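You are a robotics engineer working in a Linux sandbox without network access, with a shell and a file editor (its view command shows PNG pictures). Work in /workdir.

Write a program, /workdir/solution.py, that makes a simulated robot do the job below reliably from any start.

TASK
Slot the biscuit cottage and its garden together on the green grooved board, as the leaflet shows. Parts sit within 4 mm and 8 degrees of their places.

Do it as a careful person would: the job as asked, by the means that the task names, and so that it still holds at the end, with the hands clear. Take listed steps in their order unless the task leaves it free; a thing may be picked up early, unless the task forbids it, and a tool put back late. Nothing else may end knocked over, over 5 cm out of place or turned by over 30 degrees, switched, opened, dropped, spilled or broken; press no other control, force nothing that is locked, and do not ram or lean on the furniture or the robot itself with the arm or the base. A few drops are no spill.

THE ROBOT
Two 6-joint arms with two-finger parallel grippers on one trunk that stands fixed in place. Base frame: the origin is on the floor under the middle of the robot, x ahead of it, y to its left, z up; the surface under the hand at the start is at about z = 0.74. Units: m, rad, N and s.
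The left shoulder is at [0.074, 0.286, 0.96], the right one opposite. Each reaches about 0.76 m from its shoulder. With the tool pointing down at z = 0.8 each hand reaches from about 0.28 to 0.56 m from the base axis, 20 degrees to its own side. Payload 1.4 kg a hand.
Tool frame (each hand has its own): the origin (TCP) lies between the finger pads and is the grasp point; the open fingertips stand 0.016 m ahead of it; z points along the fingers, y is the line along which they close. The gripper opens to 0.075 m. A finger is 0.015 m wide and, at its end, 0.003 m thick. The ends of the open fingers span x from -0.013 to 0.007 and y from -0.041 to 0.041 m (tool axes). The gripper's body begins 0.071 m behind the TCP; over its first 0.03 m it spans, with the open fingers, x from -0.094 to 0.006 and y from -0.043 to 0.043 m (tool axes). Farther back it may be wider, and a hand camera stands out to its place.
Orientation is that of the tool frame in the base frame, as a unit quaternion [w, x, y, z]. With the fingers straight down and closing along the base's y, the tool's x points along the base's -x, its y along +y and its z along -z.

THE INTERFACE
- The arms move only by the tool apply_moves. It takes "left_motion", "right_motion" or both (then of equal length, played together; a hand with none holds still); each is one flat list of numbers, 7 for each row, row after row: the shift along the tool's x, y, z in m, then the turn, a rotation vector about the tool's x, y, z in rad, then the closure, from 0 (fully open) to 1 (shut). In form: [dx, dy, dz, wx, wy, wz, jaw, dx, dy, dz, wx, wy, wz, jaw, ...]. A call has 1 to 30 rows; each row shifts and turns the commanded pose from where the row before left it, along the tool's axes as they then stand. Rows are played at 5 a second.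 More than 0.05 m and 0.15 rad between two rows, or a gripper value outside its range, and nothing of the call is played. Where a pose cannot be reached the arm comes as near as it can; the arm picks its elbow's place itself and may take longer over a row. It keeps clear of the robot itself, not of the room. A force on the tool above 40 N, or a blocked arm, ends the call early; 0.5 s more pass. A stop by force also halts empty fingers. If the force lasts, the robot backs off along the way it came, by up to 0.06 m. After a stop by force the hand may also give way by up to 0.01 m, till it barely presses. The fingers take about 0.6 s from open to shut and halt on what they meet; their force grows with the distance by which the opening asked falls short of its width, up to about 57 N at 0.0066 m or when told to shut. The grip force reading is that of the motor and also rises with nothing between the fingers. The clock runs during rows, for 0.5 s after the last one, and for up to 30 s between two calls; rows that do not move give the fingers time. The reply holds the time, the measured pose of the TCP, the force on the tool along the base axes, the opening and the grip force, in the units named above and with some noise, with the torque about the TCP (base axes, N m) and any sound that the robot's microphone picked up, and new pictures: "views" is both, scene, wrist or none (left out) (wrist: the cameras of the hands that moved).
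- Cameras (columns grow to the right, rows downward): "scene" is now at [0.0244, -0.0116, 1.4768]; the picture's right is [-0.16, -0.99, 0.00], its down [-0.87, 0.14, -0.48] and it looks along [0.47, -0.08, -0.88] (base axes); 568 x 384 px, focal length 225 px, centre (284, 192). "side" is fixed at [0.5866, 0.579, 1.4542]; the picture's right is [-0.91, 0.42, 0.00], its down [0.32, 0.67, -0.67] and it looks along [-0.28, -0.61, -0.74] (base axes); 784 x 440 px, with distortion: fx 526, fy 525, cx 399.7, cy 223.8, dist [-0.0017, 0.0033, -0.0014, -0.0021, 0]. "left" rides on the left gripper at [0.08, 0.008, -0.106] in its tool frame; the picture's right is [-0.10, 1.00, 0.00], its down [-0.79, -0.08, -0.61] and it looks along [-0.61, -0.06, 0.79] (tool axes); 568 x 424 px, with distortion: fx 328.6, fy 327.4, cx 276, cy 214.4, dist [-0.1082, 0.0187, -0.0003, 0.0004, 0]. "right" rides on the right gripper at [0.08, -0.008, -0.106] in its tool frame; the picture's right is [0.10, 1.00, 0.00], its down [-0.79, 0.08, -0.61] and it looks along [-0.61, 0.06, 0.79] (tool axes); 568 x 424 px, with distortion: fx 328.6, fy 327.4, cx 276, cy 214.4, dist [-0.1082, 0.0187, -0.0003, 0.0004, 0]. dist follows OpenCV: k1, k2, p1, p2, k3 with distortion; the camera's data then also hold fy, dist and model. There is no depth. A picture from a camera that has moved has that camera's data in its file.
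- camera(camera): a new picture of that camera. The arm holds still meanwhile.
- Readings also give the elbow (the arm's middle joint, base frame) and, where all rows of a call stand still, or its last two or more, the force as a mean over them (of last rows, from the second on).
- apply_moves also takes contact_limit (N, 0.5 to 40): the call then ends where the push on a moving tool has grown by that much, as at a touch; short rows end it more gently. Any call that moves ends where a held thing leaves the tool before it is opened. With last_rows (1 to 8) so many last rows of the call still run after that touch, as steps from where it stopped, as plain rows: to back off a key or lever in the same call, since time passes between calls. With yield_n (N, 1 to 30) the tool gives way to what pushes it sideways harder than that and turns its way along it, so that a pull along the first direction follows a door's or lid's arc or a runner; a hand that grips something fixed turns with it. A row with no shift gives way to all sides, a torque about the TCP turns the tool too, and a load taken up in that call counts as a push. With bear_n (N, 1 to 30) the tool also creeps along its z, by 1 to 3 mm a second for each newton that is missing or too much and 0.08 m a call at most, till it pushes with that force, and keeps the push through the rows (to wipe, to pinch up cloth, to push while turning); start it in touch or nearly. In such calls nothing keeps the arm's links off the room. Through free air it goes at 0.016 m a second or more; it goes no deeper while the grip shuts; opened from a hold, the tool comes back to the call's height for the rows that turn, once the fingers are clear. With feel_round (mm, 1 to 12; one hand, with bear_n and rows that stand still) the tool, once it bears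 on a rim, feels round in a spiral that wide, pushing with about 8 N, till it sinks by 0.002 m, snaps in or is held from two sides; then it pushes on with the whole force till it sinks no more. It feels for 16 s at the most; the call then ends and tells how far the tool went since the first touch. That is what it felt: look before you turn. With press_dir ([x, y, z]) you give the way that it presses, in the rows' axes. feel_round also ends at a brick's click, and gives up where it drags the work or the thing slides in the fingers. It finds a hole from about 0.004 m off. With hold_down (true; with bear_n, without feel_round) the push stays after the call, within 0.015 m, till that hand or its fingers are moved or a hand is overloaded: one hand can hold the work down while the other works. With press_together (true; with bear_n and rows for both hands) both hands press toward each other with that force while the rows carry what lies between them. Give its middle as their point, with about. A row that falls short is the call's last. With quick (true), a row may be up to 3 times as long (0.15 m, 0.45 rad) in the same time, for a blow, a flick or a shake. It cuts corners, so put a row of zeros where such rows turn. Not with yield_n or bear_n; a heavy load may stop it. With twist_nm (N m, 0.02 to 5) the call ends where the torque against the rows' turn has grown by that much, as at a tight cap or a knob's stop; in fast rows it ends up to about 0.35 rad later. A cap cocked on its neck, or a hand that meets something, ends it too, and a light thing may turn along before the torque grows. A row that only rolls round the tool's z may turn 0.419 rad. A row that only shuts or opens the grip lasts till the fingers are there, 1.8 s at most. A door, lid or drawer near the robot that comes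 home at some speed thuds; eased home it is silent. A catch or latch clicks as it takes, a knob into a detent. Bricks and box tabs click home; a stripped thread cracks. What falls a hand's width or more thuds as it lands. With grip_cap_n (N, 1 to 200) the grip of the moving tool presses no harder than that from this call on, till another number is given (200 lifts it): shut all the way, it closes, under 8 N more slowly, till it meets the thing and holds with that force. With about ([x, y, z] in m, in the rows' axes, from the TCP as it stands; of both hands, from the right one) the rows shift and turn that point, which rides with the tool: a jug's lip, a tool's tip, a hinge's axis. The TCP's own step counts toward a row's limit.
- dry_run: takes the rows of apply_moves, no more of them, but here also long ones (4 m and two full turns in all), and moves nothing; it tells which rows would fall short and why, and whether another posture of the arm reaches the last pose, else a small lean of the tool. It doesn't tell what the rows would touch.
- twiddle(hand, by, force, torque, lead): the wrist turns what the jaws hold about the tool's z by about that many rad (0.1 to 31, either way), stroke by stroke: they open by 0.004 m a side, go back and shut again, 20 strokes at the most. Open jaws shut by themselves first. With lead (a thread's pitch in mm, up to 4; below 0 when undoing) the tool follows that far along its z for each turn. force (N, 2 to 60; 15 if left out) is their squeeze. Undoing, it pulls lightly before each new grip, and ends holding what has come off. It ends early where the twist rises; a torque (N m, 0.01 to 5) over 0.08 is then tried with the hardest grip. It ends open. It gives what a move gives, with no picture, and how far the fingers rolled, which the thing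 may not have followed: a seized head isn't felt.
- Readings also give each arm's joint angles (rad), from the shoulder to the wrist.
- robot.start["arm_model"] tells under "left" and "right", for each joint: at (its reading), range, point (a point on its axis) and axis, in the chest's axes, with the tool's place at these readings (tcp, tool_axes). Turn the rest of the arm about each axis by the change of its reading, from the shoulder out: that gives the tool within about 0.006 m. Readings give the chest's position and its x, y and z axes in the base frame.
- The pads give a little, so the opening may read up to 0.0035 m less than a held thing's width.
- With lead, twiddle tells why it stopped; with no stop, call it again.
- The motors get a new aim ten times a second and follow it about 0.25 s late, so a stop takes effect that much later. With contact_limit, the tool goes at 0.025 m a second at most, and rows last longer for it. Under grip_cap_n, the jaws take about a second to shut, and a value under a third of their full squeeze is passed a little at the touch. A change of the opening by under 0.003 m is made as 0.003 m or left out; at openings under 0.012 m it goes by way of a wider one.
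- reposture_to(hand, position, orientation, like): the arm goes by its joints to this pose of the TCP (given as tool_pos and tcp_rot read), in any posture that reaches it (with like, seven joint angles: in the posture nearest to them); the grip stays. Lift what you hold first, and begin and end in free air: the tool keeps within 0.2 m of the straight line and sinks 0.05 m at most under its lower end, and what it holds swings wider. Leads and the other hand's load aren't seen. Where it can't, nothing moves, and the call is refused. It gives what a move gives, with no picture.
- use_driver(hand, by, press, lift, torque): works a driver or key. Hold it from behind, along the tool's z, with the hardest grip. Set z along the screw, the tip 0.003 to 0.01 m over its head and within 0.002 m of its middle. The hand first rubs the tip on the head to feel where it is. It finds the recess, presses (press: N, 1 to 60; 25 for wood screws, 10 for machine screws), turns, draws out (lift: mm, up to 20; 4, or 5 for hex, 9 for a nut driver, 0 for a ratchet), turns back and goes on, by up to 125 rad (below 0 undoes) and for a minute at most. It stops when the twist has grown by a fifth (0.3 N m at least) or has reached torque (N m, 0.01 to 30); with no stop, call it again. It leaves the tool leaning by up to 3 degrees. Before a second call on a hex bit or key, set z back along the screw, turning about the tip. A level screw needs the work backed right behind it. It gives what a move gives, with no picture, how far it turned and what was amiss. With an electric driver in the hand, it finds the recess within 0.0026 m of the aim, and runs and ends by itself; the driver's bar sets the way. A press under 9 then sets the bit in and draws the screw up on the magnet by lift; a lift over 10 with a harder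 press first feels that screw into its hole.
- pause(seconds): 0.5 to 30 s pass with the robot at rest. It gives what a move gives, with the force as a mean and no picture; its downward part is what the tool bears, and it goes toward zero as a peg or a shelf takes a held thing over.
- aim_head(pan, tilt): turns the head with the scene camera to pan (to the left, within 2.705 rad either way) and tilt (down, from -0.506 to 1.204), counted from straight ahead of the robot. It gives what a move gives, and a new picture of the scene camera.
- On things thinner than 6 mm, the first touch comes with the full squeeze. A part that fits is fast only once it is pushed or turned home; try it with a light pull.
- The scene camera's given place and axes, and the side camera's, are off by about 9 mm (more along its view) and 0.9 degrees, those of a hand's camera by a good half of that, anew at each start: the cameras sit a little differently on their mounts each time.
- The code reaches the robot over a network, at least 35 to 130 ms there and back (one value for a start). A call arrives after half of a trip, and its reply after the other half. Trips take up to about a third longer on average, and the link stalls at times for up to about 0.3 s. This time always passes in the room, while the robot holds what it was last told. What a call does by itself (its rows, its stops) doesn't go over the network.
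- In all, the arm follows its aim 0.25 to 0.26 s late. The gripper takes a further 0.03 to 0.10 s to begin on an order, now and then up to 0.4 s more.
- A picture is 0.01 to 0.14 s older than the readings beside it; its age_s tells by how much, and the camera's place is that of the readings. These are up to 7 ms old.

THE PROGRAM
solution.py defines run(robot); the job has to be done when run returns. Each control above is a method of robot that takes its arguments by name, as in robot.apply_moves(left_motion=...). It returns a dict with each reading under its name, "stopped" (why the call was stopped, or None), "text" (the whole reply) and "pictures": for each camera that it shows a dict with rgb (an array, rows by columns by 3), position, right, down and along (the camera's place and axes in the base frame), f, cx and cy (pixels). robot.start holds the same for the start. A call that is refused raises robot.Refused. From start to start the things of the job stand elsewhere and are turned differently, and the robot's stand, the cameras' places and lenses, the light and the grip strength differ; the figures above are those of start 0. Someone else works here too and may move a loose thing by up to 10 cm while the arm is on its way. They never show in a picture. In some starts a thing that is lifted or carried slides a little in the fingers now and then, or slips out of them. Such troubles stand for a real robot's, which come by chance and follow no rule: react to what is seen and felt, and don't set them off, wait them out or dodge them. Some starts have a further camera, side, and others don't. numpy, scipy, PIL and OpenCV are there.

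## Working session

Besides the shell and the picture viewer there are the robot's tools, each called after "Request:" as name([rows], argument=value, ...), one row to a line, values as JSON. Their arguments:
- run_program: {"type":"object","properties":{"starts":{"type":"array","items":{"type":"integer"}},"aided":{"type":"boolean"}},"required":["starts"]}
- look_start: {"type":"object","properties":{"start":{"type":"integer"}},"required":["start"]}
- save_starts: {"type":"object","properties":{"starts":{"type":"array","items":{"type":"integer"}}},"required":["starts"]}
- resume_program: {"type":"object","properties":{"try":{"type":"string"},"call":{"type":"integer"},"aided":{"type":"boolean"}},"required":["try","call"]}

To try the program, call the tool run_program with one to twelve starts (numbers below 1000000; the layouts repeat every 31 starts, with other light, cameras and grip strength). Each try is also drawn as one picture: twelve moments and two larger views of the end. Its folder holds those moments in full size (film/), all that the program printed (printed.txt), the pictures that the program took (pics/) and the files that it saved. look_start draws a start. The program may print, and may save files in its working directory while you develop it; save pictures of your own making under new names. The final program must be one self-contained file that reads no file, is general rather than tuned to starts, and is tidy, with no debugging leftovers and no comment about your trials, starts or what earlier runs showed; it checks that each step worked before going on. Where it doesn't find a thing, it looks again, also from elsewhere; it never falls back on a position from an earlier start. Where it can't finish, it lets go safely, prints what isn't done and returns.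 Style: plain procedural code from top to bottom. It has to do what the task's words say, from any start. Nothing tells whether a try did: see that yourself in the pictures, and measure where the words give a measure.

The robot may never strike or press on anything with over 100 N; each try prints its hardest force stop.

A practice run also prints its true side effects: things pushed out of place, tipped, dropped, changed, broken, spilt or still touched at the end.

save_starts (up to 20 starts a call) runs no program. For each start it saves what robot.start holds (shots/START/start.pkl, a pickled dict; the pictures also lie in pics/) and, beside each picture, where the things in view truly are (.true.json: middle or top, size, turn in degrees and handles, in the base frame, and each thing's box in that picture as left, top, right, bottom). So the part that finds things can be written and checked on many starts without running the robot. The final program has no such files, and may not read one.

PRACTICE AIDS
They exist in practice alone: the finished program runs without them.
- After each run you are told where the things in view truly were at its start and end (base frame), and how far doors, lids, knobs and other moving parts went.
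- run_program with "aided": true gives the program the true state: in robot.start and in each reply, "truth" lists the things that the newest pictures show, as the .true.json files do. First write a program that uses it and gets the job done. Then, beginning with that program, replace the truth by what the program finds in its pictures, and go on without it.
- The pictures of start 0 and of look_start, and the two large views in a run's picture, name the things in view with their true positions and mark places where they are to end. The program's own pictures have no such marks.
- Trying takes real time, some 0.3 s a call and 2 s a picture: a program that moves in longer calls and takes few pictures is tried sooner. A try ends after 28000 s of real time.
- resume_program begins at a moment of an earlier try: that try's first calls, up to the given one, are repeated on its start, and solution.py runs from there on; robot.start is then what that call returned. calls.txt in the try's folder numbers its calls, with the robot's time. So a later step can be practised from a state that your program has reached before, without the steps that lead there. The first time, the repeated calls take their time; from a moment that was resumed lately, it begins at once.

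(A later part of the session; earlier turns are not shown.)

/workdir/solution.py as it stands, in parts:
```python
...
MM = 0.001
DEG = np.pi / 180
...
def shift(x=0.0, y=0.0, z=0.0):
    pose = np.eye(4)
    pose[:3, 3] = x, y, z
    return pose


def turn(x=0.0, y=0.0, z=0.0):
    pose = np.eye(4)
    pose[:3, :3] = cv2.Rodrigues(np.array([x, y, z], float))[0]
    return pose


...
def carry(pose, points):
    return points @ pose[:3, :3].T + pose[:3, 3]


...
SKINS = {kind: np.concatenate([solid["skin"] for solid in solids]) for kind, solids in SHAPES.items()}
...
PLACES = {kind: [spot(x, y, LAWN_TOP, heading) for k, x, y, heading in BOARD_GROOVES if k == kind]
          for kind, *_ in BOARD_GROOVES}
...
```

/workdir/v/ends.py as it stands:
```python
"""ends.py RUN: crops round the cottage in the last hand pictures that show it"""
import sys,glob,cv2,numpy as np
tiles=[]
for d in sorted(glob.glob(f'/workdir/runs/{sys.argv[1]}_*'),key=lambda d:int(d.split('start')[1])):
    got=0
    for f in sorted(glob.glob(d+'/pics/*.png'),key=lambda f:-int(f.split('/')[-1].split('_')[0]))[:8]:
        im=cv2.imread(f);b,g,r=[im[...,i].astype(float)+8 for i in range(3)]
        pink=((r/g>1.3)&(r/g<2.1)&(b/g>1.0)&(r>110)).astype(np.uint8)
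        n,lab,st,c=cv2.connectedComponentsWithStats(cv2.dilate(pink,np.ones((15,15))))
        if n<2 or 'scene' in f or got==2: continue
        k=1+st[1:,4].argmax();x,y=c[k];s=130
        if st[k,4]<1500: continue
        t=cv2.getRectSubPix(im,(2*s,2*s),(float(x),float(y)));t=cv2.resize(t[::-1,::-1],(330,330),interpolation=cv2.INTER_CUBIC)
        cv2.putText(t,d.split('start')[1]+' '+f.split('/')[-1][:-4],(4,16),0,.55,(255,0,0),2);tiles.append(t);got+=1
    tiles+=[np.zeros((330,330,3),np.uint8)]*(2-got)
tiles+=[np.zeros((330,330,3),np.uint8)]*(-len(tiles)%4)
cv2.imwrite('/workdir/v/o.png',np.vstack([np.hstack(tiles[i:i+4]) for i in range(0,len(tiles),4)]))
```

Request:
run_program(starts=[329,330,331,332,333,334,335,336,337,338])

```text
start 329: the program ran to its end; ended at 1243 s after 671 calls; force stops 0; side effects: none; picture: runs/086_start329/film.png
truly, at the start (base frame, m): grooved board middle [0.423, -0.048, 0.747], turned 171.0 degrees; wall biscuit middle [0.486, 0.206, 0.778], turned -99.0 degrees; wall biscuit middle [0.444, 0.212, 0.778], turned -99.0 degrees; gable biscuit middle [0.569, 0.193, 0.807], turned -99.0 degrees; gable biscuit middle [0.527, 0.199, 0.807], turned -99.0 degrees; cleft tree biscuit middle [0.466, -0.364, 0.784], turned -83.0 degrees; pointed tree biscuit middle [0.5, -0.267, 0.793], turned -83.0 degrees; frog biscuit middle [0.455, -0.272, 0.775], turned -83.0 degrees; toadstool biscuit middle [0.421, -0.369, 0.772], turned -83.0 degrees; fence biscuit middle [0.377, -0.374, 0.767], turned -83.0 degrees; fence biscuit middle [0.366, -0.283, 0.767], turned -83.0 degrees; fence biscuit middle [0.332, -0.38, 0.767], turned -83.0 degrees; fence biscuit middle [0.321, -0.288, 0.767], turned -83.0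 degrees; gate biscuit middle [0.411, -0.278, 0.771], turned -83.0 degrees; roof biscuit middle [0.365, 0.255, 0.744], turned -88.0 degrees; roof biscuit middle [0.265, 0.23, 0.744], turned -88.0 degrees
truly, at the end (base frame, m): grooved board middle [0.388, -0.042, 0.747], turned 172.0 degrees; wall biscuit middle [0.392, -0.078, 0.775], turned -98.0 degrees; wall biscuit middle [0.463, -0.088, 0.775], turned -98.0 degrees; gable biscuit middle [0.423, -0.118, 0.804], turned 172.0 degrees; gable biscuit middle [0.433, -0.049, 0.804], turned 172.0 degrees; cleft tree biscuit middle [0.3, -0.086, 0.781], turned -8.0 degrees; pointed tree biscuit middle [0.3, -0.085, 0.79], turned -97.0 degrees; frog biscuit middle [0.332, 0.0, 0.772], turned -8.0 degrees; toadstool biscuit middle [0.48, -0.001, 0.769], turned -8.0 degrees; fence biscuit middle [0.328, 0.058, 0.764], turned -8.0 degrees; fence biscuit middle [0.471, 0.039, 0.764], turned -8.0 degrees; fence biscuit middle [0.262, 0.015, 0.764], turned -98.0 degrees; fence biscuit middle [0.524, -0.021, 0.764], turned -97.0 degrees; gate biscuit middle [0.4, 0.049, 0.768], turned -8.0 degrees; roof biscuit middle [0.465, -0.089, 0.825], turned -98.0 degrees; roof biscuit middle [0.39, -0.078, 0.825], turned -98.0 degrees

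start 330: the program ran to its end; ended at 1072 s after 641 calls; force stops 0; side effects: none; picture: runs/086_start330/film.png
truly, at the start (base frame, m): grooved board middle [0.454, -0.048, 0.747], turned -91.0 degrees; wall biscuit middle [0.488, 0.218, 0.778], turned -105.0 degrees; wall biscuit middle [0.447, 0.229, 0.778], turned -105.0 degrees; gable biscuit middle [0.569, 0.197, 0.807], turned -105.0 degrees; gable biscuit middle [0.528, 0.208, 0.807], turned -105.0 degrees; cleft tree biscuit middle [0.507, -0.388, 0.784], turned -97.0 degrees; pointed tree biscuit middle [0.562, -0.302, 0.793], turned -97.0 degrees; frog biscuit middle [0.517, -0.297, 0.775], turned -97.0 degrees; toadstool biscuit middle [0.462, -0.383, 0.772], turned -97.0 degrees; fence biscuit middle [0.417, -0.378, 0.767], turned -97.0 degrees; fence biscuit middle [0.428, -0.286, 0.767], turned -97.0 degrees; fence biscuit middle [0.372, -0.372, 0.767], turned -97.0 degrees; fence biscuit middle [0.383, -0.281, 0.767], turned -97.0 degrees; gate biscuit middle [0.473, -0.292, 0.771], turned -97.0 degrees; roof biscuit middle [0.367, 0.192, 0.744], turned -90.0 degrees; roof biscuit middle [0.266, 0.086, 0.744], turned -88.0 degrees
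truly, at the end (base frame, m): grooved board middle [0.455, -0.049, 0.747], turned -92.0 degrees; wall biscuit middle [0.493, 0.032, 0.775], turned 178.0 degrees; wall biscuit middle [0.49, -0.04, 0.775], turned 178.0 degrees; gable biscuit middle [0.527, -0.005, 0.804], turned -92.0 degrees; gable biscuit middle [0.457, -0.003, 0.804], turned -92.0 degrees; cleft tree biscuit middle [0.507, -0.132, 0.781], turned -92.0 degrees; pointed tree biscuit middle [0.507, -0.131, 0.79], turned -2.0 degrees; frog biscuit middle [0.418, -0.11, 0.772], turned -92.0 degrees; toadstool biscuit middle [0.404, 0.037, 0.769], turned -92.0 degrees; fence biscuit middle [0.419, 0.085, 0.764], turned -1.0 degrees; fence biscuit middle [0.361, -0.118, 0.764], turned -92.0 degrees; fence biscuit middle [0.412, -0.179, 0.764], turned 178.0 degrees; fence biscuit middle [0.365, 0.026, 0.764], turned -92.0 degrees; gate biscuit middle [0.363, -0.046, 0.768], turned -91.0 degrees; roof biscuit middle [0.493, 0.034, 0.824], turned 178.0 degrees; roof biscuit middle [0.49, -0.042, 0.824], turned 178.0 degrees

start 331: the program ran to its end; ended at 1271 s after 695 calls; force stops 0; side effects: none; picture: runs/086_start331/film.png
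truly, at the start (base frame, m): grooved board middle [0.379, -0.068, 0.747], turned -95.0 degrees; wall biscuit middle [0.439, 0.207, 0.778], turned -89.0 degrees; wall biscuit middle [0.397, 0.207, 0.778], turned -89.0 degrees; gable biscuit middle [0.523, 0.209, 0.807], turned -89.0 degrees; gable biscuit middle [0.481, 0.208, 0.807], turned -89.0 degrees; cleft tree biscuit middle [0.385, -0.386, 0.784], turned -93.0 degrees; pointed tree biscuit middle [0.434, -0.297, 0.793], turned -93.0 degrees; frog biscuit middle [0.389, -0.295, 0.775], turned -93.0 degrees; toadstool biscuit middle [0.34, -0.384, 0.772], turned -93.0 degrees; fence biscuit middle [0.295, -0.382, 0.767], turned -93.0 degrees; fence biscuit middle [0.299, -0.29, 0.767], turned -93.0 degrees; fence biscuit middle [0.25, -0.38, 0.767], turned -93.0 degrees; fence biscuit middle [0.254, -0.288, 0.767], turned -93.0 degrees; gate biscuit middle [0.344, -0.292, 0.771], turned -93.0 degrees; roof biscuit middle [0.308, 0.2, 0.744], turned -87.0 degrees; roof biscuit middle [0.213, 0.204, 0.744], turned -86.0 degrees
truly, at the end (base frame, m): grooved board middle [0.38, -0.067, 0.747], turned -95.0 degrees; wall biscuit middle [0.422, 0.011, 0.775], turned 176.0 degrees; wall biscuit middle [0.416, -0.061, 0.775], turned 176.0 degrees; gable biscuit middle [0.454, -0.028, 0.804], turned -95.0 degrees; gable biscuit middle [0.384, -0.023, 0.804], turned -94.0 degrees; cleft tree biscuit middle [0.429, -0.153, 0.781], turned -95.0 degrees; pointed tree biscuit middle [0.429, -0.153, 0.79], turned -4.0 degrees; frog biscuit middle [0.341, -0.126, 0.772], turned -95.0 degrees; toadstool biscuit middle [0.334, 0.022, 0.769], turned 85.0 degrees; fence biscuit middle [0.295, 0.012, 0.764], turned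 85.0 degrees; fence biscuit middle [0.351, 0.068, 0.764], turned -5.0 degrees; fence biscuit middle [0.283, -0.131, 0.764], turned -95.0 degrees; fence biscuit middle [0.33, -0.196, 0.764], turned -5.0 degrees; gate biscuit middle [0.289, -0.06, 0.768], turned 85.0 degrees; roof biscuit middle [0.417, -0.064, 0.824], turned 176.0 degrees; roof biscuit middle [0.423, 0.012, 0.824], turned 176.0 degrees

start 332: the program ran to its end; ended at 1451 s after 775 calls; force stops 0; side effects: none; picture: runs/086_start332/film.png
truly, at the start (base frame, m): grooved board middle [0.406, -0.025, 0.747], turned -88.0 degrees; wall biscuit middle [0.429, 0.283, 0.778], turned -93.0 degrees; wall biscuit middle [0.387, 0.286, 0.778], turned -93.0 degrees; gable biscuit middle [0.513, 0.278, 0.807], turned -93.0 degrees; gable biscuit middle [0.471, 0.281, 0.807], turned -93.0 degrees; cleft tree biscuit middle [0.46, -0.336, 0.784], turned -90.0 degrees; pointed tree biscuit middle [0.505, -0.244, 0.793], turned -90.0 degrees; frog biscuit middle [0.46, -0.244, 0.775], turned -90.0 degrees; toadstool biscuit middle [0.415, -0.336, 0.772], turned -90.0 degrees; fence biscuit middle [0.37, -0.336, 0.767], turned -90.0 degrees; fence biscuit middle [0.37, -0.244, 0.767], turned -90.0 degrees; fence biscuit middle [0.325, -0.336, 0.767], turned -90.0 degrees; fence biscuit middle [0.325, -0.244, 0.767], turned -90.0 degrees; gate biscuit middle [0.415, -0.244, 0.771], turned -90.0 degrees; roof biscuit middle [0.316, 0.272, 0.744], turned -87.0 degrees; roof biscuit middle [0.226, 0.192, 0.744], turned -77.0 degrees
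truly, at the end (base frame, m): grooved board middle [0.406, -0.025, 0.747], turned -88.0 degrees; wall biscuit middle [0.438, 0.057, 0.775], turned -178.0 degrees; wall biscuit middle [0.441, -0.015, 0.775], turned -178.0 degrees; gable biscuit middle [0.474, 0.022, 0.804], turned -88.0 degrees; gable biscuit middle [0.405, 0.019, 0.804], turned -88.0 degrees; cleft tree biscuit middle [0.464, -0.104, 0.781], turned -87.0 degrees; pointed tree biscuit middle [0.464, -0.104, 0.79], turned 2.0 degrees; frog biscuit middle [0.373, -0.088, 0.772], turned -88.0 degrees; toadstool biscuit middle [0.35, 0.058, 0.769], turned -88.0 degrees; fence biscuit middle [0.311, 0.044, 0.764], turned 92.0 degrees; fence biscuit middle [0.317, -0.1, 0.764], turned -88.0 degrees; fence biscuit middle [0.371, -0.158, 0.764], turned -177.0 degrees; fence biscuit middle [0.361, 0.106, 0.764], turned 2.0 degrees; gate biscuit middle [0.314, -0.029, 0.768], turned 92.0 degrees; roof biscuit middle [0.441, -0.017, 0.824], turned -178.0 degrees; roof biscuit middle [0.438, 0.059, 0.824], turned 2.0 degrees

start 333: the program ran to its end; ended at 1270 s after 749 calls; force stops 0; side effects: none; picture: runs/086_start333/film.png
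truly, at the start (base frame, m): grooved board middle [0.461, -0.059, 0.747], turned 100.0 degrees; wall biscuit middle [0.478, 0.19, 0.778], turned -88.0 degrees; wall biscuit middle [0.436, 0.188, 0.778], turned -88.0 degrees; gable biscuit middle [0.562, 0.194, 0.807], turned -88.0 degrees; gable biscuit middle [0.52, 0.192, 0.807], turned -88.0 degrees; cleft tree biscuit middle [0.53, -0.416, 0.784], turned -93.0 degrees; pointed tree biscuit middle [0.58, -0.327, 0.793], turned -93.0 degrees; frog biscuit middle [0.535, -0.324, 0.775], turned -93.0 degrees; toadstool biscuit middle [0.485, -0.414, 0.772], turned -93.0 degrees; fence biscuit middle [0.44, -0.411, 0.767], turned -93.0 degrees; fence biscuit middle [0.445, -0.319, 0.767], turned -93.0 degrees; fence biscuit middle [0.396, -0.409, 0.767], turned -93.0 degrees; fence biscuit middle [0.4, -0.317, 0.767], turned -93.0 degrees; gate biscuit middle [0.49, -0.322, 0.771], turned -93.0 degrees; roof biscuit middle [0.354, 0.195, 0.744], turned -91.0 degrees; roof biscuit middle [0.257, 0.23, 0.744], turned -85.0 degrees
truly, at the end (base frame, m): grooved board middle [0.431, -0.068, 0.747], turned 98.0 degrees; wall biscuit middle [0.398, -0.082, 0.775], turned -172.0 degrees; wall biscuit middle [0.407, -0.153, 0.775], turned -172.0 degrees; gable biscuit middle [0.368, -0.122, 0.804], turned -82.0 degrees; gable biscuit middle [0.438, -0.113, 0.804], turned -82.0 degrees; cleft tree biscuit middle [0.365, 0.006, 0.781], turned -82.0 degrees; pointed tree biscuit middle [0.366, 0.006, 0.79], turned 8.0 degrees; frog biscuit middle [0.457, -0.002, 0.772], turned -82.0 degrees; toadstool biscuit middle [0.495, -0.146, 0.769], turned -82.0 degrees; fence biscuit middle [0.487, -0.194, 0.764], turned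 -172.0 degrees; fence biscuit middle [0.531, -0.128, 0.764], turned 97.0 degrees; fence biscuit middle [0.452, 0.067, 0.764], turned 8.0 degrees; fence biscuit middle [0.512, 0.015, 0.764], turned -82.0 degrees; gate biscuit middle [0.522, -0.056, 0.768], turned -82.0 degrees; roof biscuit middle [0.408, -0.155, 0.824], turned -172.0 degrees; roof biscuit middle [0.398, -0.08, 0.824], turned -172.0 degrees

start 334: the program ran to its end; ended at 1270 s after 716 calls; force stops 0; side effects: none; picture: runs/086_start334/film.png
truly, at the start (base frame, m): grooved board middle [0.39, -0.017, 0.747], turned -4.0 degrees; wall biscuit middle [0.498, 0.221, 0.778], turned -92.0 degrees; wall biscuit middle [0.456, 0.223, 0.778], turned -92.0 degrees; gable biscuit middle [0.582, 0.218, 0.807], turned -92.0 degrees; gable biscuit middle [0.54, 0.219, 0.807], turned -92.0 degrees; cleft tree biscuit middle [0.49, -0.31, 0.784], turned -88.0 degrees; pointed tree biscuit middle [0.532, -0.216, 0.793], turned -88.0 degrees; frog biscuit middle [0.487, -0.218, 0.775], turned -88.0 degrees; toadstool biscuit middle [0.445, -0.312, 0.772], turned -88.0 degrees; fence biscuit middle [0.4, -0.313, 0.767], turned -88.0 degrees; fence biscuit middle [0.397, -0.221, 0.767], turned -88.0 degrees; fence biscuit middle [0.355, -0.315, 0.767], turned -88.0 degrees; fence biscuit middle [0.352, -0.223, 0.767], turned -88.0 degrees; gate biscuit middle [0.442, -0.22, 0.771], turned -88.0 degrees; roof biscuit middle [0.359, 0.255, 0.744], turned -89.0 degrees; roof biscuit middle [0.263, 0.251, 0.744], turned -81.0 degrees
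truly, at the end (base frame, m): grooved board middle [0.393, -0.017, 0.747], turned -5.0 degrees; wall biscuit middle [0.387, 0.018, 0.775], turned -95.0 degrees; wall biscuit middle [0.315, 0.023, 0.775], turned -95.0 degrees; gable biscuit middle [0.354, 0.055, 0.804], turned 175.0 degrees; gable biscuit middle [0.348, -0.014, 0.804], turned 175.0 degrees; cleft tree biscuit middle [0.479, 0.03, 0.781], turned -5.0 degrees; pointed tree biscuit middle [0.48, 0.03, 0.79], turned -95.0 degrees; frog biscuit middle [0.452, -0.057, 0.772], turned -5.0 degrees; toadstool biscuit middle [0.304, -0.063, 0.769], turned -5.0 degrees; fence biscuit middle [0.258, -0.046, 0.764], turned 85.0 degrees; fence biscuit middle [0.457, -0.115, 0.764], turned -5.0 degrees; fence biscuit middle [0.521, -0.067, 0.764], turned -95.0 degrees; fence biscuit middle [0.314, -0.103, 0.764], turned -5.0 degrees; gate biscuit middle [0.385, -0.109, 0.768], turned -4.0 degrees; roof biscuit middle [0.313, 0.023, 0.824], turned 85.0 degrees; roof biscuit middle [0.389, 0.018, 0.824], turned -95.0 degrees

start 335: the program ran to its end; ended at 1326 s after 713 calls; force stops 0; side effects: none; picture: runs/086_start335/film.png
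truly, at the start (base frame, m): grooved board middle [0.437, -0.092, 0.747], turned 178.0 degrees; wall biscuit middle [0.544, 0.163, 0.778], turned -98.0 degrees; wall biscuit middle [0.503, 0.168, 0.778], turned -98.0 degrees; gable biscuit middle [0.628, 0.152, 0.807], turned -98.0 degrees; gable biscuit middle [0.586, 0.157, 0.807], turned -98.0 degrees; cleft tree biscuit middle [0.577, -0.371, 0.784], turned -86.0 degrees; pointed tree biscuit middle [0.616, -0.277, 0.793], turned -86.0 degrees; frog biscuit middle [0.571, -0.279, 0.775], turned -86.0 degrees; toadstool biscuit middle [0.532, -0.374, 0.772], turned -86.0 degrees; fence biscuit middle [0.487, -0.377, 0.767], turned -86.0 degrees; fence biscuit middle [0.481, -0.285, 0.767], turned -86.0 degrees; fence biscuit middle [0.442, -0.38, 0.767], turned -86.0 degrees; fence biscuit middle [0.436, -0.288, 0.767], turned -86.0 degrees; gate biscuit middle [0.526, -0.282, 0.771], turned -86.0 degrees; roof biscuit middle [0.407, 0.155, 0.744], turned -85.0 degrees; roof biscuit middle [0.319, 0.158, 0.744], turned -87.0 degrees
truly, at the end (base frame, m): grooved board middle [0.415, -0.095, 0.747], turned 176.0 degrees; wall biscuit middle [0.421, -0.131, 0.775], turned -94.0 degrees; wall biscuit middle [0.493, -0.136, 0.775], turned -94.0 degrees; gable biscuit middle [0.455, -0.168, 0.804], turned 176.0 degrees; gable biscuit middle [0.459, -0.099, 0.804], turned 176.0 degrees; cleft tree biscuit middle [0.329, -0.144, 0.781], turned -4.0 degrees; pointed tree biscuit middle [0.329, -0.144, 0.79], turned -94.0 degrees; frog biscuit middle [0.355, -0.056, 0.772], turned -4.0 degrees; toadstool biscuit middle [0.503, -0.048, 0.769], turned -4.0 degrees; fence biscuit middle [0.549, -0.064, 0.764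], turned -94.0 degrees; fence biscuit middle [0.286, -0.047, 0.764], turned -94.0 degrees; fence biscuit middle [0.349, 0.001, 0.764], turned -4.0 degrees; fence biscuit middle [0.493, -0.008, 0.764], turned -4.0 degrees; gate biscuit middle [0.421, -0.003, 0.768], turned -4.0 degrees; roof biscuit middle [0.419, -0.131, 0.824], turned -94.0 degrees; roof biscuit middle [0.495, -0.136, 0.824], turned -94.0 degrees

start 336: the program ran to its end; ended at 1437 s after 710 calls; force stops 0; side effects: none; picture: runs/086_start336/film.png
truly, at the start (base frame, m): grooved board middle [0.408, 0.004, 0.747], turned -163.0 degrees; wall biscuit middle [0.492, 0.274, 0.778], turned -79.0 degrees; wall biscuit middle [0.451, 0.266, 0.778], turned -79.0 degrees; gable biscuit middle [0.574, 0.29, 0.807], turned -79.0 degrees; gable biscuit middle [0.533, 0.282, 0.807], turned -79.0 degrees; cleft tree biscuit middle [0.519, -0.347, 0.784], turned -90.0 degrees; pointed tree biscuit middle [0.563, -0.255, 0.793], turned -90.0 degrees; frog biscuit middle [0.518, -0.255, 0.775], turned -90.0 degrees; toadstool biscuit middle [0.474, -0.347, 0.772], turned -90.0 degrees; fence biscuit middle [0.429, -0.347, 0.767], turned -90.0 degrees; fence biscuit middle [0.428, -0.255, 0.767], turned -90.0 degrees; fence biscuit middle [0.384, -0.348, 0.767], turned -90.0 degrees; fence biscuit middle [0.383, -0.256, 0.767], turned -90.0 degrees; gate biscuit middle [0.473, -0.255, 0.771], turned -90.0 degrees; roof biscuit middle [0.365, 0.245, 0.744], turned -93.0 degrees; roof biscuit middle [0.286, 0.233, 0.744], turned -91.0 degrees
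truly, at the end (base frame, m): grooved board middle [0.386, -0.011, 0.747], turned -165.0 degrees; wall biscuit middle [0.404, -0.042, 0.775], turned -76.0 degrees; wall biscuit middle [0.473, -0.024, 0.775], turned -76.0 degrees; gable biscuit middle [0.447, -0.068, 0.804], turned -165.0 degrees; gable biscuit middle [0.43, 0.0, 0.804], turned -165.0 degrees; cleft tree biscuit middle [0.321, -0.085, 0.781], turned -165.0 degrees; pointed tree biscuit middle [0.321, -0.084, 0.79], turned -75.0 degrees; frog biscuit middle [0.318, 0.007, 0.772], turned 15.0 degrees; toadstool biscuit middle [0.455, 0.061, 0.769], turned 15.0 degrees; fence biscuit middle [0.248, -0.005, 0.764], turned -75.0 degrees; fence biscuit middle [0.432, 0.096, 0.764], turned 15.0 degrees; fence biscuit middle [0.504, 0.06, 0.764], turned -75.0 degrees; fence biscuit middle [0.293, 0.06, 0.764], turned 15.0 degrees; gate biscuit middle [0.363, 0.078, 0.768], turned 15.0 degrees; roof biscuit middle [0.475, -0.025, 0.824], turned -75.0 degrees; roof biscuit middle [0.402, -0.044, 0.824], turned 105.0 degrees

start 337: the program ran to its end; ended at 1053 s after 601 calls; force stops 0; side effects: none; picture: runs/086_start337/film.png
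truly, at the start (base frame, m): grooved board middle [0.407, -0.077, 0.747], turned 3.0 degrees; wall biscuit middle [0.494, 0.154, 0.778], turned -89.0 degrees; wall biscuit middle [0.452, 0.153, 0.778], turned -89.0 degrees; gable biscuit middle [0.578, 0.155, 0.807], turned -89.0 degrees; gable biscuit middle [0.536, 0.155, 0.807], turned -89.0 degrees; cleft tree biscuit middle [0.535, -0.413, 0.784], turned -79.0 degrees; pointed tree biscuit middle [0.563, -0.315, 0.793], turned -79.0 degrees; frog biscuit middle [0.518, -0.323, 0.775], turned -79.0 degrees; toadstool biscuit middle [0.491, -0.421, 0.772], turned -79.0 degrees; fence biscuit middle [0.447, -0.43, 0.767], turned -79.0 degrees; fence biscuit middle [0.43, -0.339, 0.767], turned -79.0 degrees; fence biscuit middle [0.403, -0.438, 0.767], turned -79.0 degrees; fence biscuit middle [0.386, -0.348, 0.767], turned -79.0 degrees; gate biscuit middle [0.474, -0.331, 0.771], turned -79.0 degrees; roof biscuit middle [0.375, 0.148, 0.744], turned -92.0 degrees; roof biscuit middle [0.257, 0.111, 0.744], turned -94.0 degrees
truly, at the end (base frame, m): grooved board middle [0.409, -0.077, 0.747], turned 3.0 degrees; wall biscuit middle [0.326, -0.047, 0.775], turned -87.0 degrees; wall biscuit middle [0.398, -0.043, 0.775], turned -87.0 degrees; gable biscuit middle [0.36, -0.01, 0.804], turned -177.0 degrees; gable biscuit middle [0.364, -0.08, 0.804], turned -177.0 degrees; cleft tree biscuit middle [0.489, -0.018, 0.781], turned 3.0 degrees; pointed tree biscuit middle [0.489, -0.018, 0.79], turned -87.0 degrees; frog biscuit middle [0.473, -0.109, 0.772], turned 3.0 degrees; toadstool biscuit middle [0.328, -0.134, 0.769], turned 3.0 degrees; fence biscuit middle [0.28, -0.124, 0.764], turned 93.0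 degrees; fence biscuit middle [0.341, -0.173, 0.764], turned -177.0 degrees; fence biscuit middle [0.485, -0.165, 0.764], turned -177.0 degrees; fence biscuit middle [0.543, -0.11, 0.764], turned -87.0 degrees; gate biscuit middle [0.414, -0.169, 0.768], turned -177.0 degrees; roof biscuit middle [0.324, -0.047, 0.824], turned 93.0 degrees; roof biscuit middle [0.4, -0.043, 0.824], turned -87.0 degrees

start 338: the program ran to its end; ended at 1166 s after 610 calls; force stops 0; side effects: none; picture: runs/086_start338/film.png
truly, at the start (base frame, m): grooved board middle [0.339, -0.108, 0.747], turned -94.0 degrees; wall biscuit middle [0.425, 0.177, 0.778], turned -86.0 degrees; wall biscuit middle [0.383, 0.174, 0.778], turned -86.0 degrees; gable biscuit middle [0.508, 0.183, 0.807], turned -86.0 degrees; gable biscuit middle [0.467, 0.18, 0.807], turned -86.0 degrees; cleft tree biscuit middle [0.463, -0.428, 0.784], turned -87.0 degrees; pointed tree biscuit middle [0.504, -0.333, 0.793], turned -87.0 degrees; frog biscuit middle [0.459, -0.336, 0.775], turned -87.0 degrees; toadstool biscuit middle [0.418, -0.43, 0.772], turned -87.0 degrees; fence biscuit middle [0.373, -0.432, 0.767], turned -87.0 degrees; fence biscuit middle [0.369, -0.34, 0.767], turned -87.0 degrees; fence biscuit middle [0.328, -0.434, 0.767], turned -87.0 degrees; fence biscuit middle [0.324, -0.342, 0.767], turned -87.0 degrees; gate biscuit middle [0.414, -0.338, 0.771], turned -87.0 degrees; roof biscuit middle [0.312, 0.141, 0.744], turned -92.0 degrees; roof biscuit middle [0.213, 0.148, 0.744], turned -88.0 degrees
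truly, at the end (base frame, m): grooved board middle [0.339, -0.109, 0.747], turned -94.0 degrees; wall biscuit middle [0.38, -0.03, 0.775], turned 176.0 degrees; wall biscuit middle [0.375, -0.102, 0.775], turned 176.0 degrees; gable biscuit middle [0.412, -0.068, 0.804], turned -94.0 degrees; gable biscuit middle [0.343, -0.063, 0.804], turned -94.0 degrees; cleft tree biscuit middle [0.388, -0.194, 0.781], turned -94.0 degrees; pointed tree biscuit middle [0.388, -0.194, 0.79], turned -4.0 degrees; frog biscuit middle [0.3, -0.168, 0.772], turned -94.0 degrees; toadstool biscuit middle [0.293, -0.02, 0.769], turned -94.0 degrees; fence biscuit middle [0.242, -0.173, 0.764], turned -94.0 degrees; fence biscuit middle [0.253, -0.03, 0.764], turned -95.0 degrees; fence biscuit middle [0.309, 0.026, 0.764], turned -4.0 degrees; fence biscuit middle [0.289, -0.237, 0.764], turned -4.0 degrees; gate biscuit middle [0.248, -0.101, 0.768], turned 86.0 degrees; roof biscuit middle [0.375, -0.103, 0.824], turned 176.0 degrees; roof biscuit middle [0.38, -0.028, 0.824], turned -4.0 degrees
```

```bash
cd /workdir && cat > v/meas.py <<'E'
import sys; sys.path.insert(0,'/workdir')
from core import *
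K='wall wall gable gable cleft_tree pointed_tree frog toadstool fence fence fence fence gate roof roof'.split()
D={329:"388 -42 172|392 -78 -98|463 -88 -98|423 -118 172|433 -49 172|300 -86 -8|300 -85 -97|332 0 -8|480 -1 -8|328 58 -8|471 39 -8|262 15 -98|524 -21 -97|400 49 -8|465 -89 -98|390 -78 -98",
330:"455 -49 -92|493 32 178|490 -40 178|527 -5 -92|457 -3 -92|507 -132 -92|507 -131 -2|418 -110 -92|404 37 -92|419 85 -1|361 -118 -92|412 -179 178|365 26 -92|363 -46 -91|493 34 178|490 -42 178",
331:"380 -67 -95|422 11 176|416 -61 176|454 -28 -95|384 -23 -94|429 -153 -95|429 -153 -4|341 -126 -95|334 22 85|295 12 85|351 68 -5|283 -131 -95|330 -196 -5|289 -60 85|417 -64 176|423 12 176",
332:"406 -25 -88|438 57 -178|441 -15 -178|474 22 -88|405 19 -88|464 -104 -87|464 -104 2|373 -88 -88|350 58 -88|311 44 92|317 -100 -88|371 -158 -177|361 106 2|314 -29 92|441 -17 -178|438 59 2",
333:"431 -68 98|398 -82 -172|407 -153 -172|368 -122 -82|438 -113 -82|365 6 -82|366 6 8|457 -2 -82|495 -146 -82|487 -194 -172|531 -128 97|452 67 8|512 15 -82|522 -56 -82|408 -155 -172|398 -80 -172",
334:"393 -17 -5|387 18 -95|315 23 -95|354 55 175|348 -14 175|479 30 -5|480 30 -95|452 -57 -5|304 -63 -5|258 -46 85|457 -115 -5|521 -67 -95|314 -103 -5|385 -109 -4|313 23 85|389 18 -95",
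335:"415 -95 176|421 -131 -94|493 -136 -94|455 -168 176|459 -99 176|329 -144 -4|329 -144 -94|355 -56 -4|503 -48 -4|549 -64 -94|286 -47 -94|349 1 -4|493 -8 -4|421 -3 -4|419 -131 -94|495 -136 -94",
336:"386 -11 -165|404 -42 -76|473 -24 -76|447 -68 -165|430 0 -165|321 -85 -165|321 -84 -75|318 7 15|455 61 15|248 -5 -75|432 96 15|504 60 -75|293 60 15|363 78 15|475 -25 -75|402 -44 105",
337:"409 -77 3|326 -47 -87|398 -43 -87|360 -10 -177|364 -80 -177|489 -18 3|489 -18 -87|473 -109 3|328 -134 3|280 -124 93|341 -173 -177|485 -165 -177|543 -110 -87|414 -169 -177|324 -47 93|400 -43 -87",
338:"339 -109 -94|380 -30 176|375 -102 176|412 -68 -94|343 -63 -94|388 -194 -94|388 -194 -4|300 -168 -94|293 -20 -94|242 -173 -94|253 -30 -95|309 26 -4|289 -237 -4|248 -101 86|375 -103 176|380 -28 -4"}
for s,t in D.items():
    R=np.array([x.split() for x in t.split('|')],float);B=shift(*R[0,:2]*MM)@turn(z=R[0,2]*DEG);e=[]
    for k,r in zip(K,R[1:]):
        k=k.replace('_',' ');m=(SKINS[k].min(0)+SKINS[k].max(0))/2
        e.append(min((np.linalg.norm(carry(B@p,m)[:2]/MM-r[:2]),abs((np.degrees(np.arctan2((B@p)[1,0],(B@p)[0,0]))-r[2]+90)%180-90)) for p in PLACES[k]))
    print(s,'worst mm, deg',np.max(e,0).round(1))
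E
python3 v/meas.py; for d in runs/086_*; do echo $(basename $d) printed $(wc -l < $d/printed.txt) scene: $(ls $d/pics | grep scene.png | cut -d_ -f1 | tr '\n' ' ') repost $(grep -c reposture $d/calls.txt); done; python3 v/ends.py 086; cmp solution.py final_v20.py
```

```text
329 worst mm, deg [1.6 1. ]
330 worst mm, deg [2. 1.]
331 worst mm, deg [1.8 1. ]
332 worst mm, deg [1.1 1. ]
333 worst mm, deg [1.7 1. ]
334 worst mm, deg [2.7 1. ]
335 worst mm, deg [1.1 0. ]
336 worst mm, deg [2. 1.]
337 worst mm, deg [1.4 0. ]
338 worst mm, deg [1.7 1. ]
086_start329 printed 0 scene: 000 004 005 038 repost 0
086_start330 printed 0 scene: 000 004 005 037 repost 0
086_start331 printed 0 scene: 000 004 005 039 repost 0
086_start332 printed 0 scene: 000 004 005 041 454 repost 0
086_start333 printed 0 scene: 000 004 005 041 repost 0
086_start334 printed 0 scene: 000 004 005 040 repost 0
086_start335 printed 0 scene: 000 004 005 038 repost 0
086_start336 printed 0 scene: 000 004 005 041 repost 0
086_start337 printed 0 scene: 000 004 005 041 repost 0
086_start338 printed 0 scene: 000 004 005 039 repost 0
```

View /workdir/v/o.png

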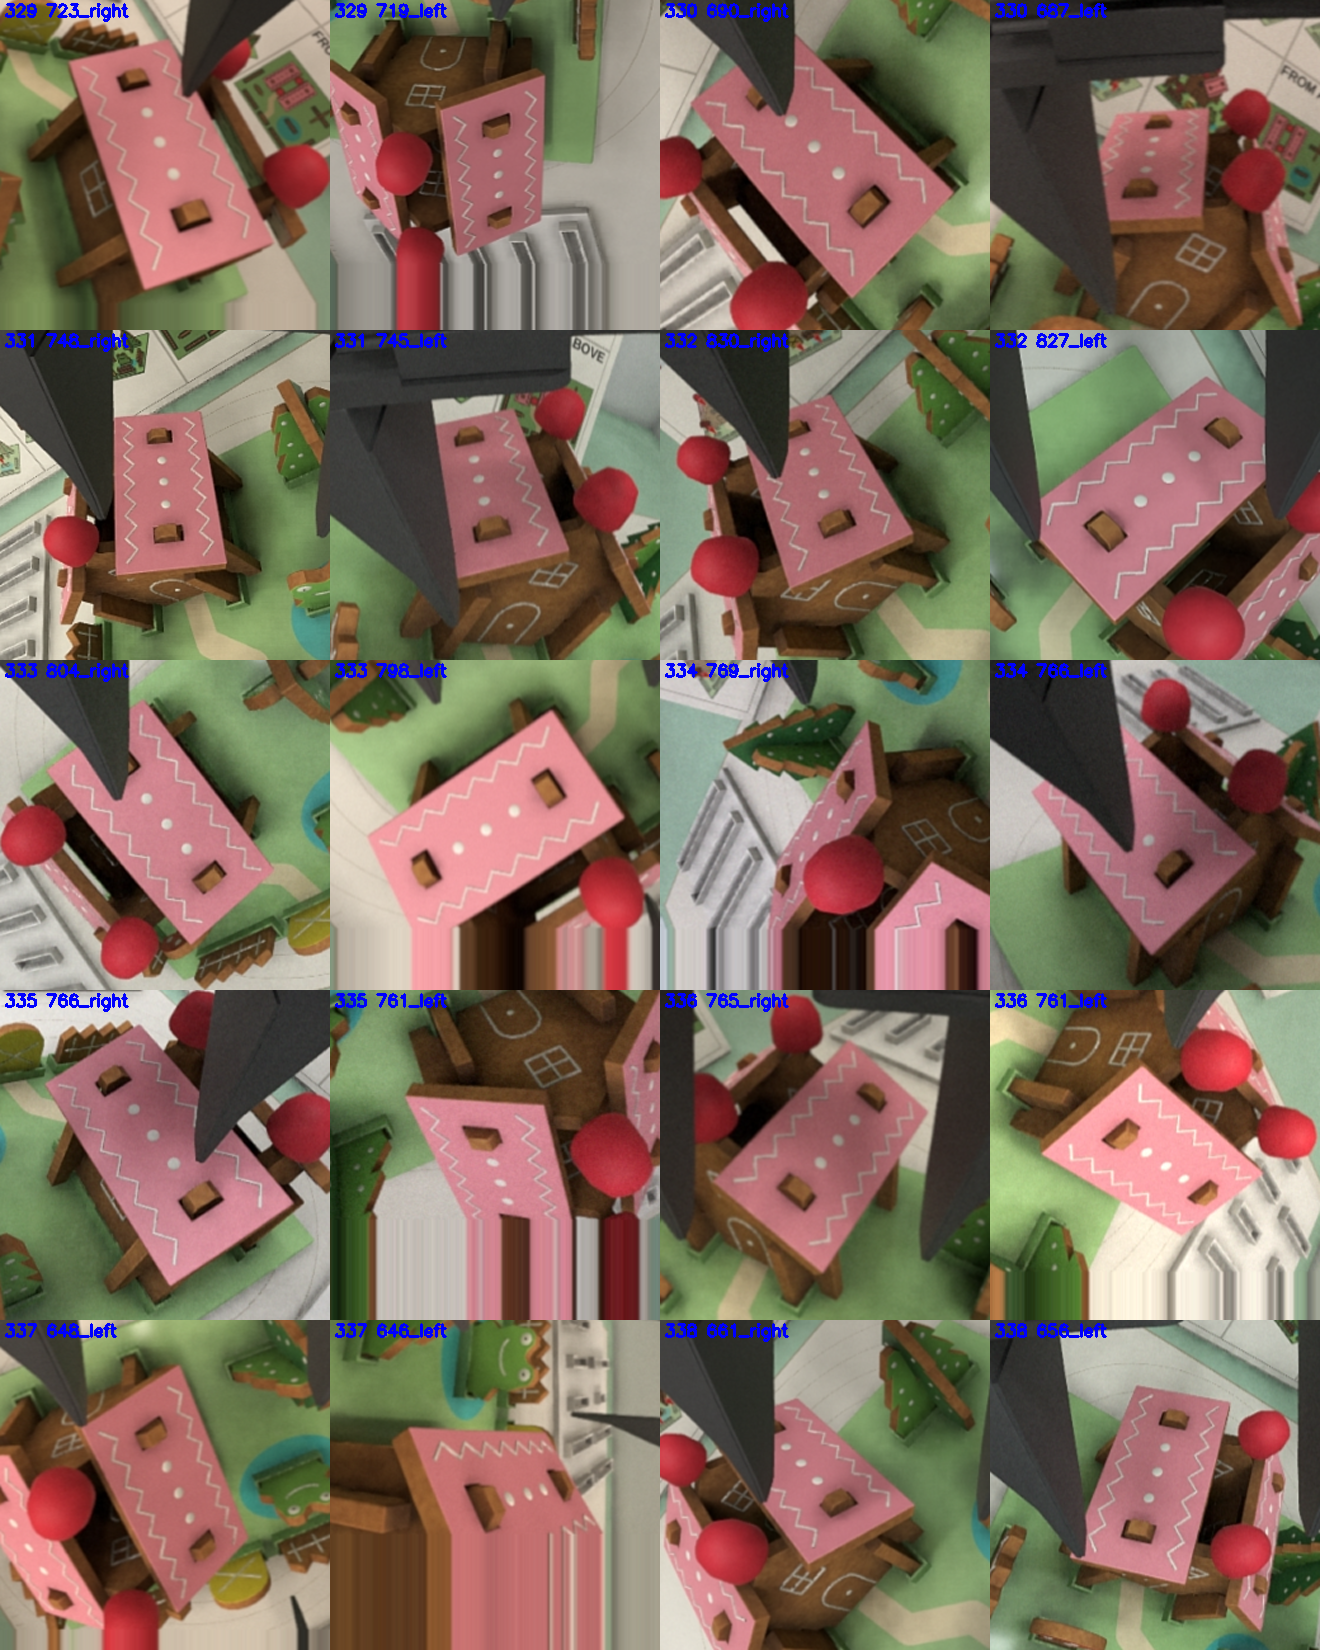

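```bash
cd /workdir && python3 - <<'E'
import cv2,numpy as np,glob,os
fs=sorted(glob.glob('runs/086_start332/pics/*.png'),key=lambda f:int(os.path.basename(f).split('_')[0]))
i=[k for k,f in enumerate(fs) if '454_scene' in f][0]
ims=[]
for f in fs[i-7:i+9]:
    im=cv2.resize(cv2.imread(f),(340,254));cv2.putText(im,os.path.basename(f)[:-4],(4,18),0,.6,(0,0,255),2);ims.append(im)
cv2.imwrite('v/o2.png',np.vstack([np.hstack(ims[i:i+4]) for i in range(0,16,4)]))
E
```

```text
(no output)
```

View /workdir/v/o2.png

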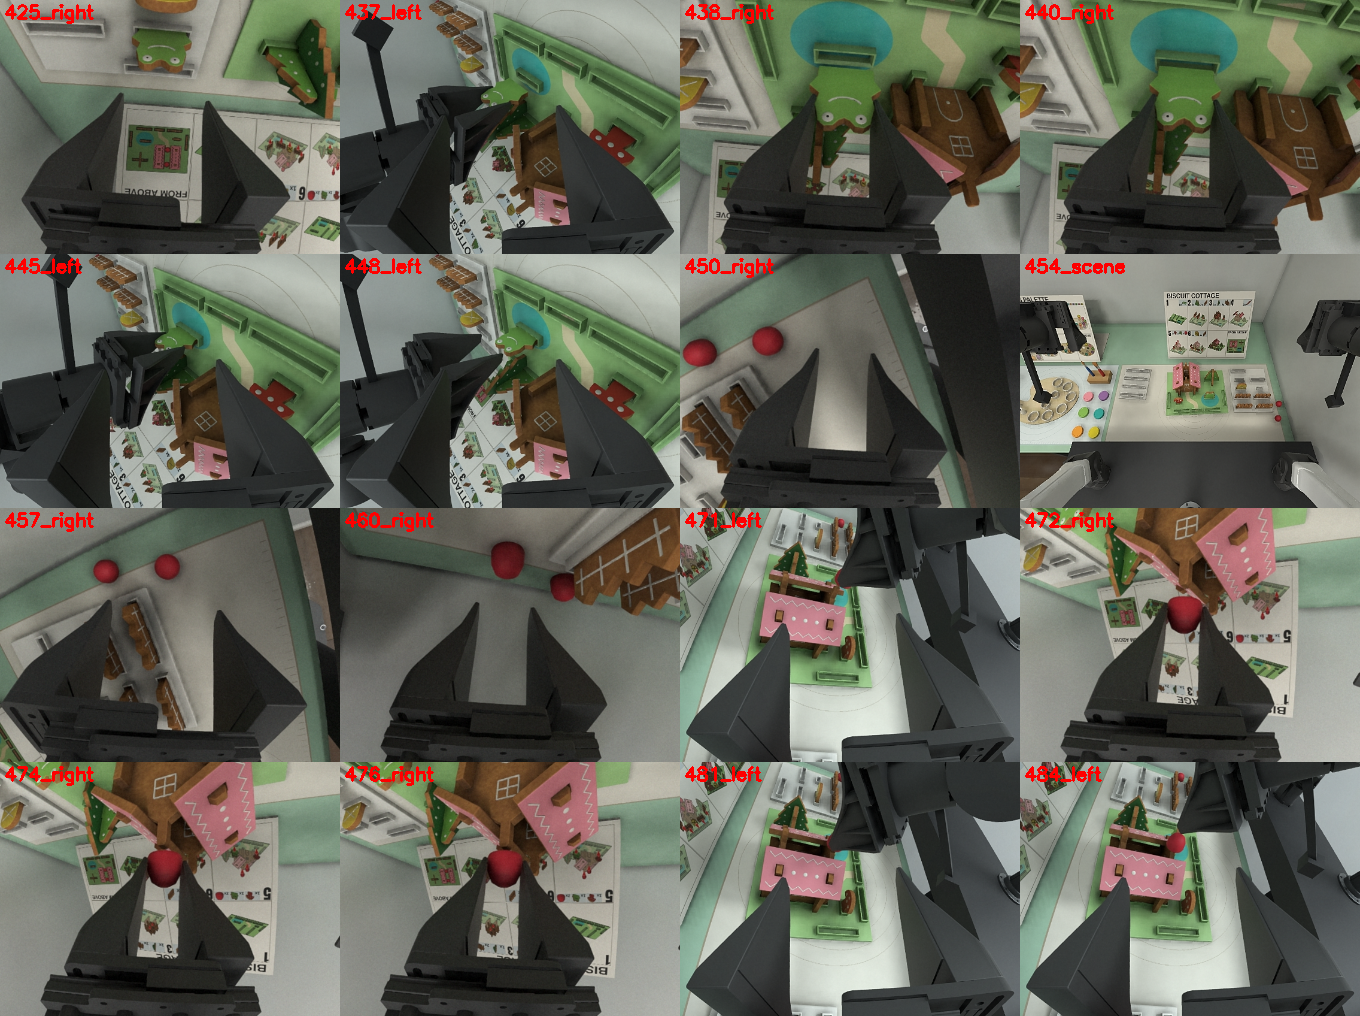

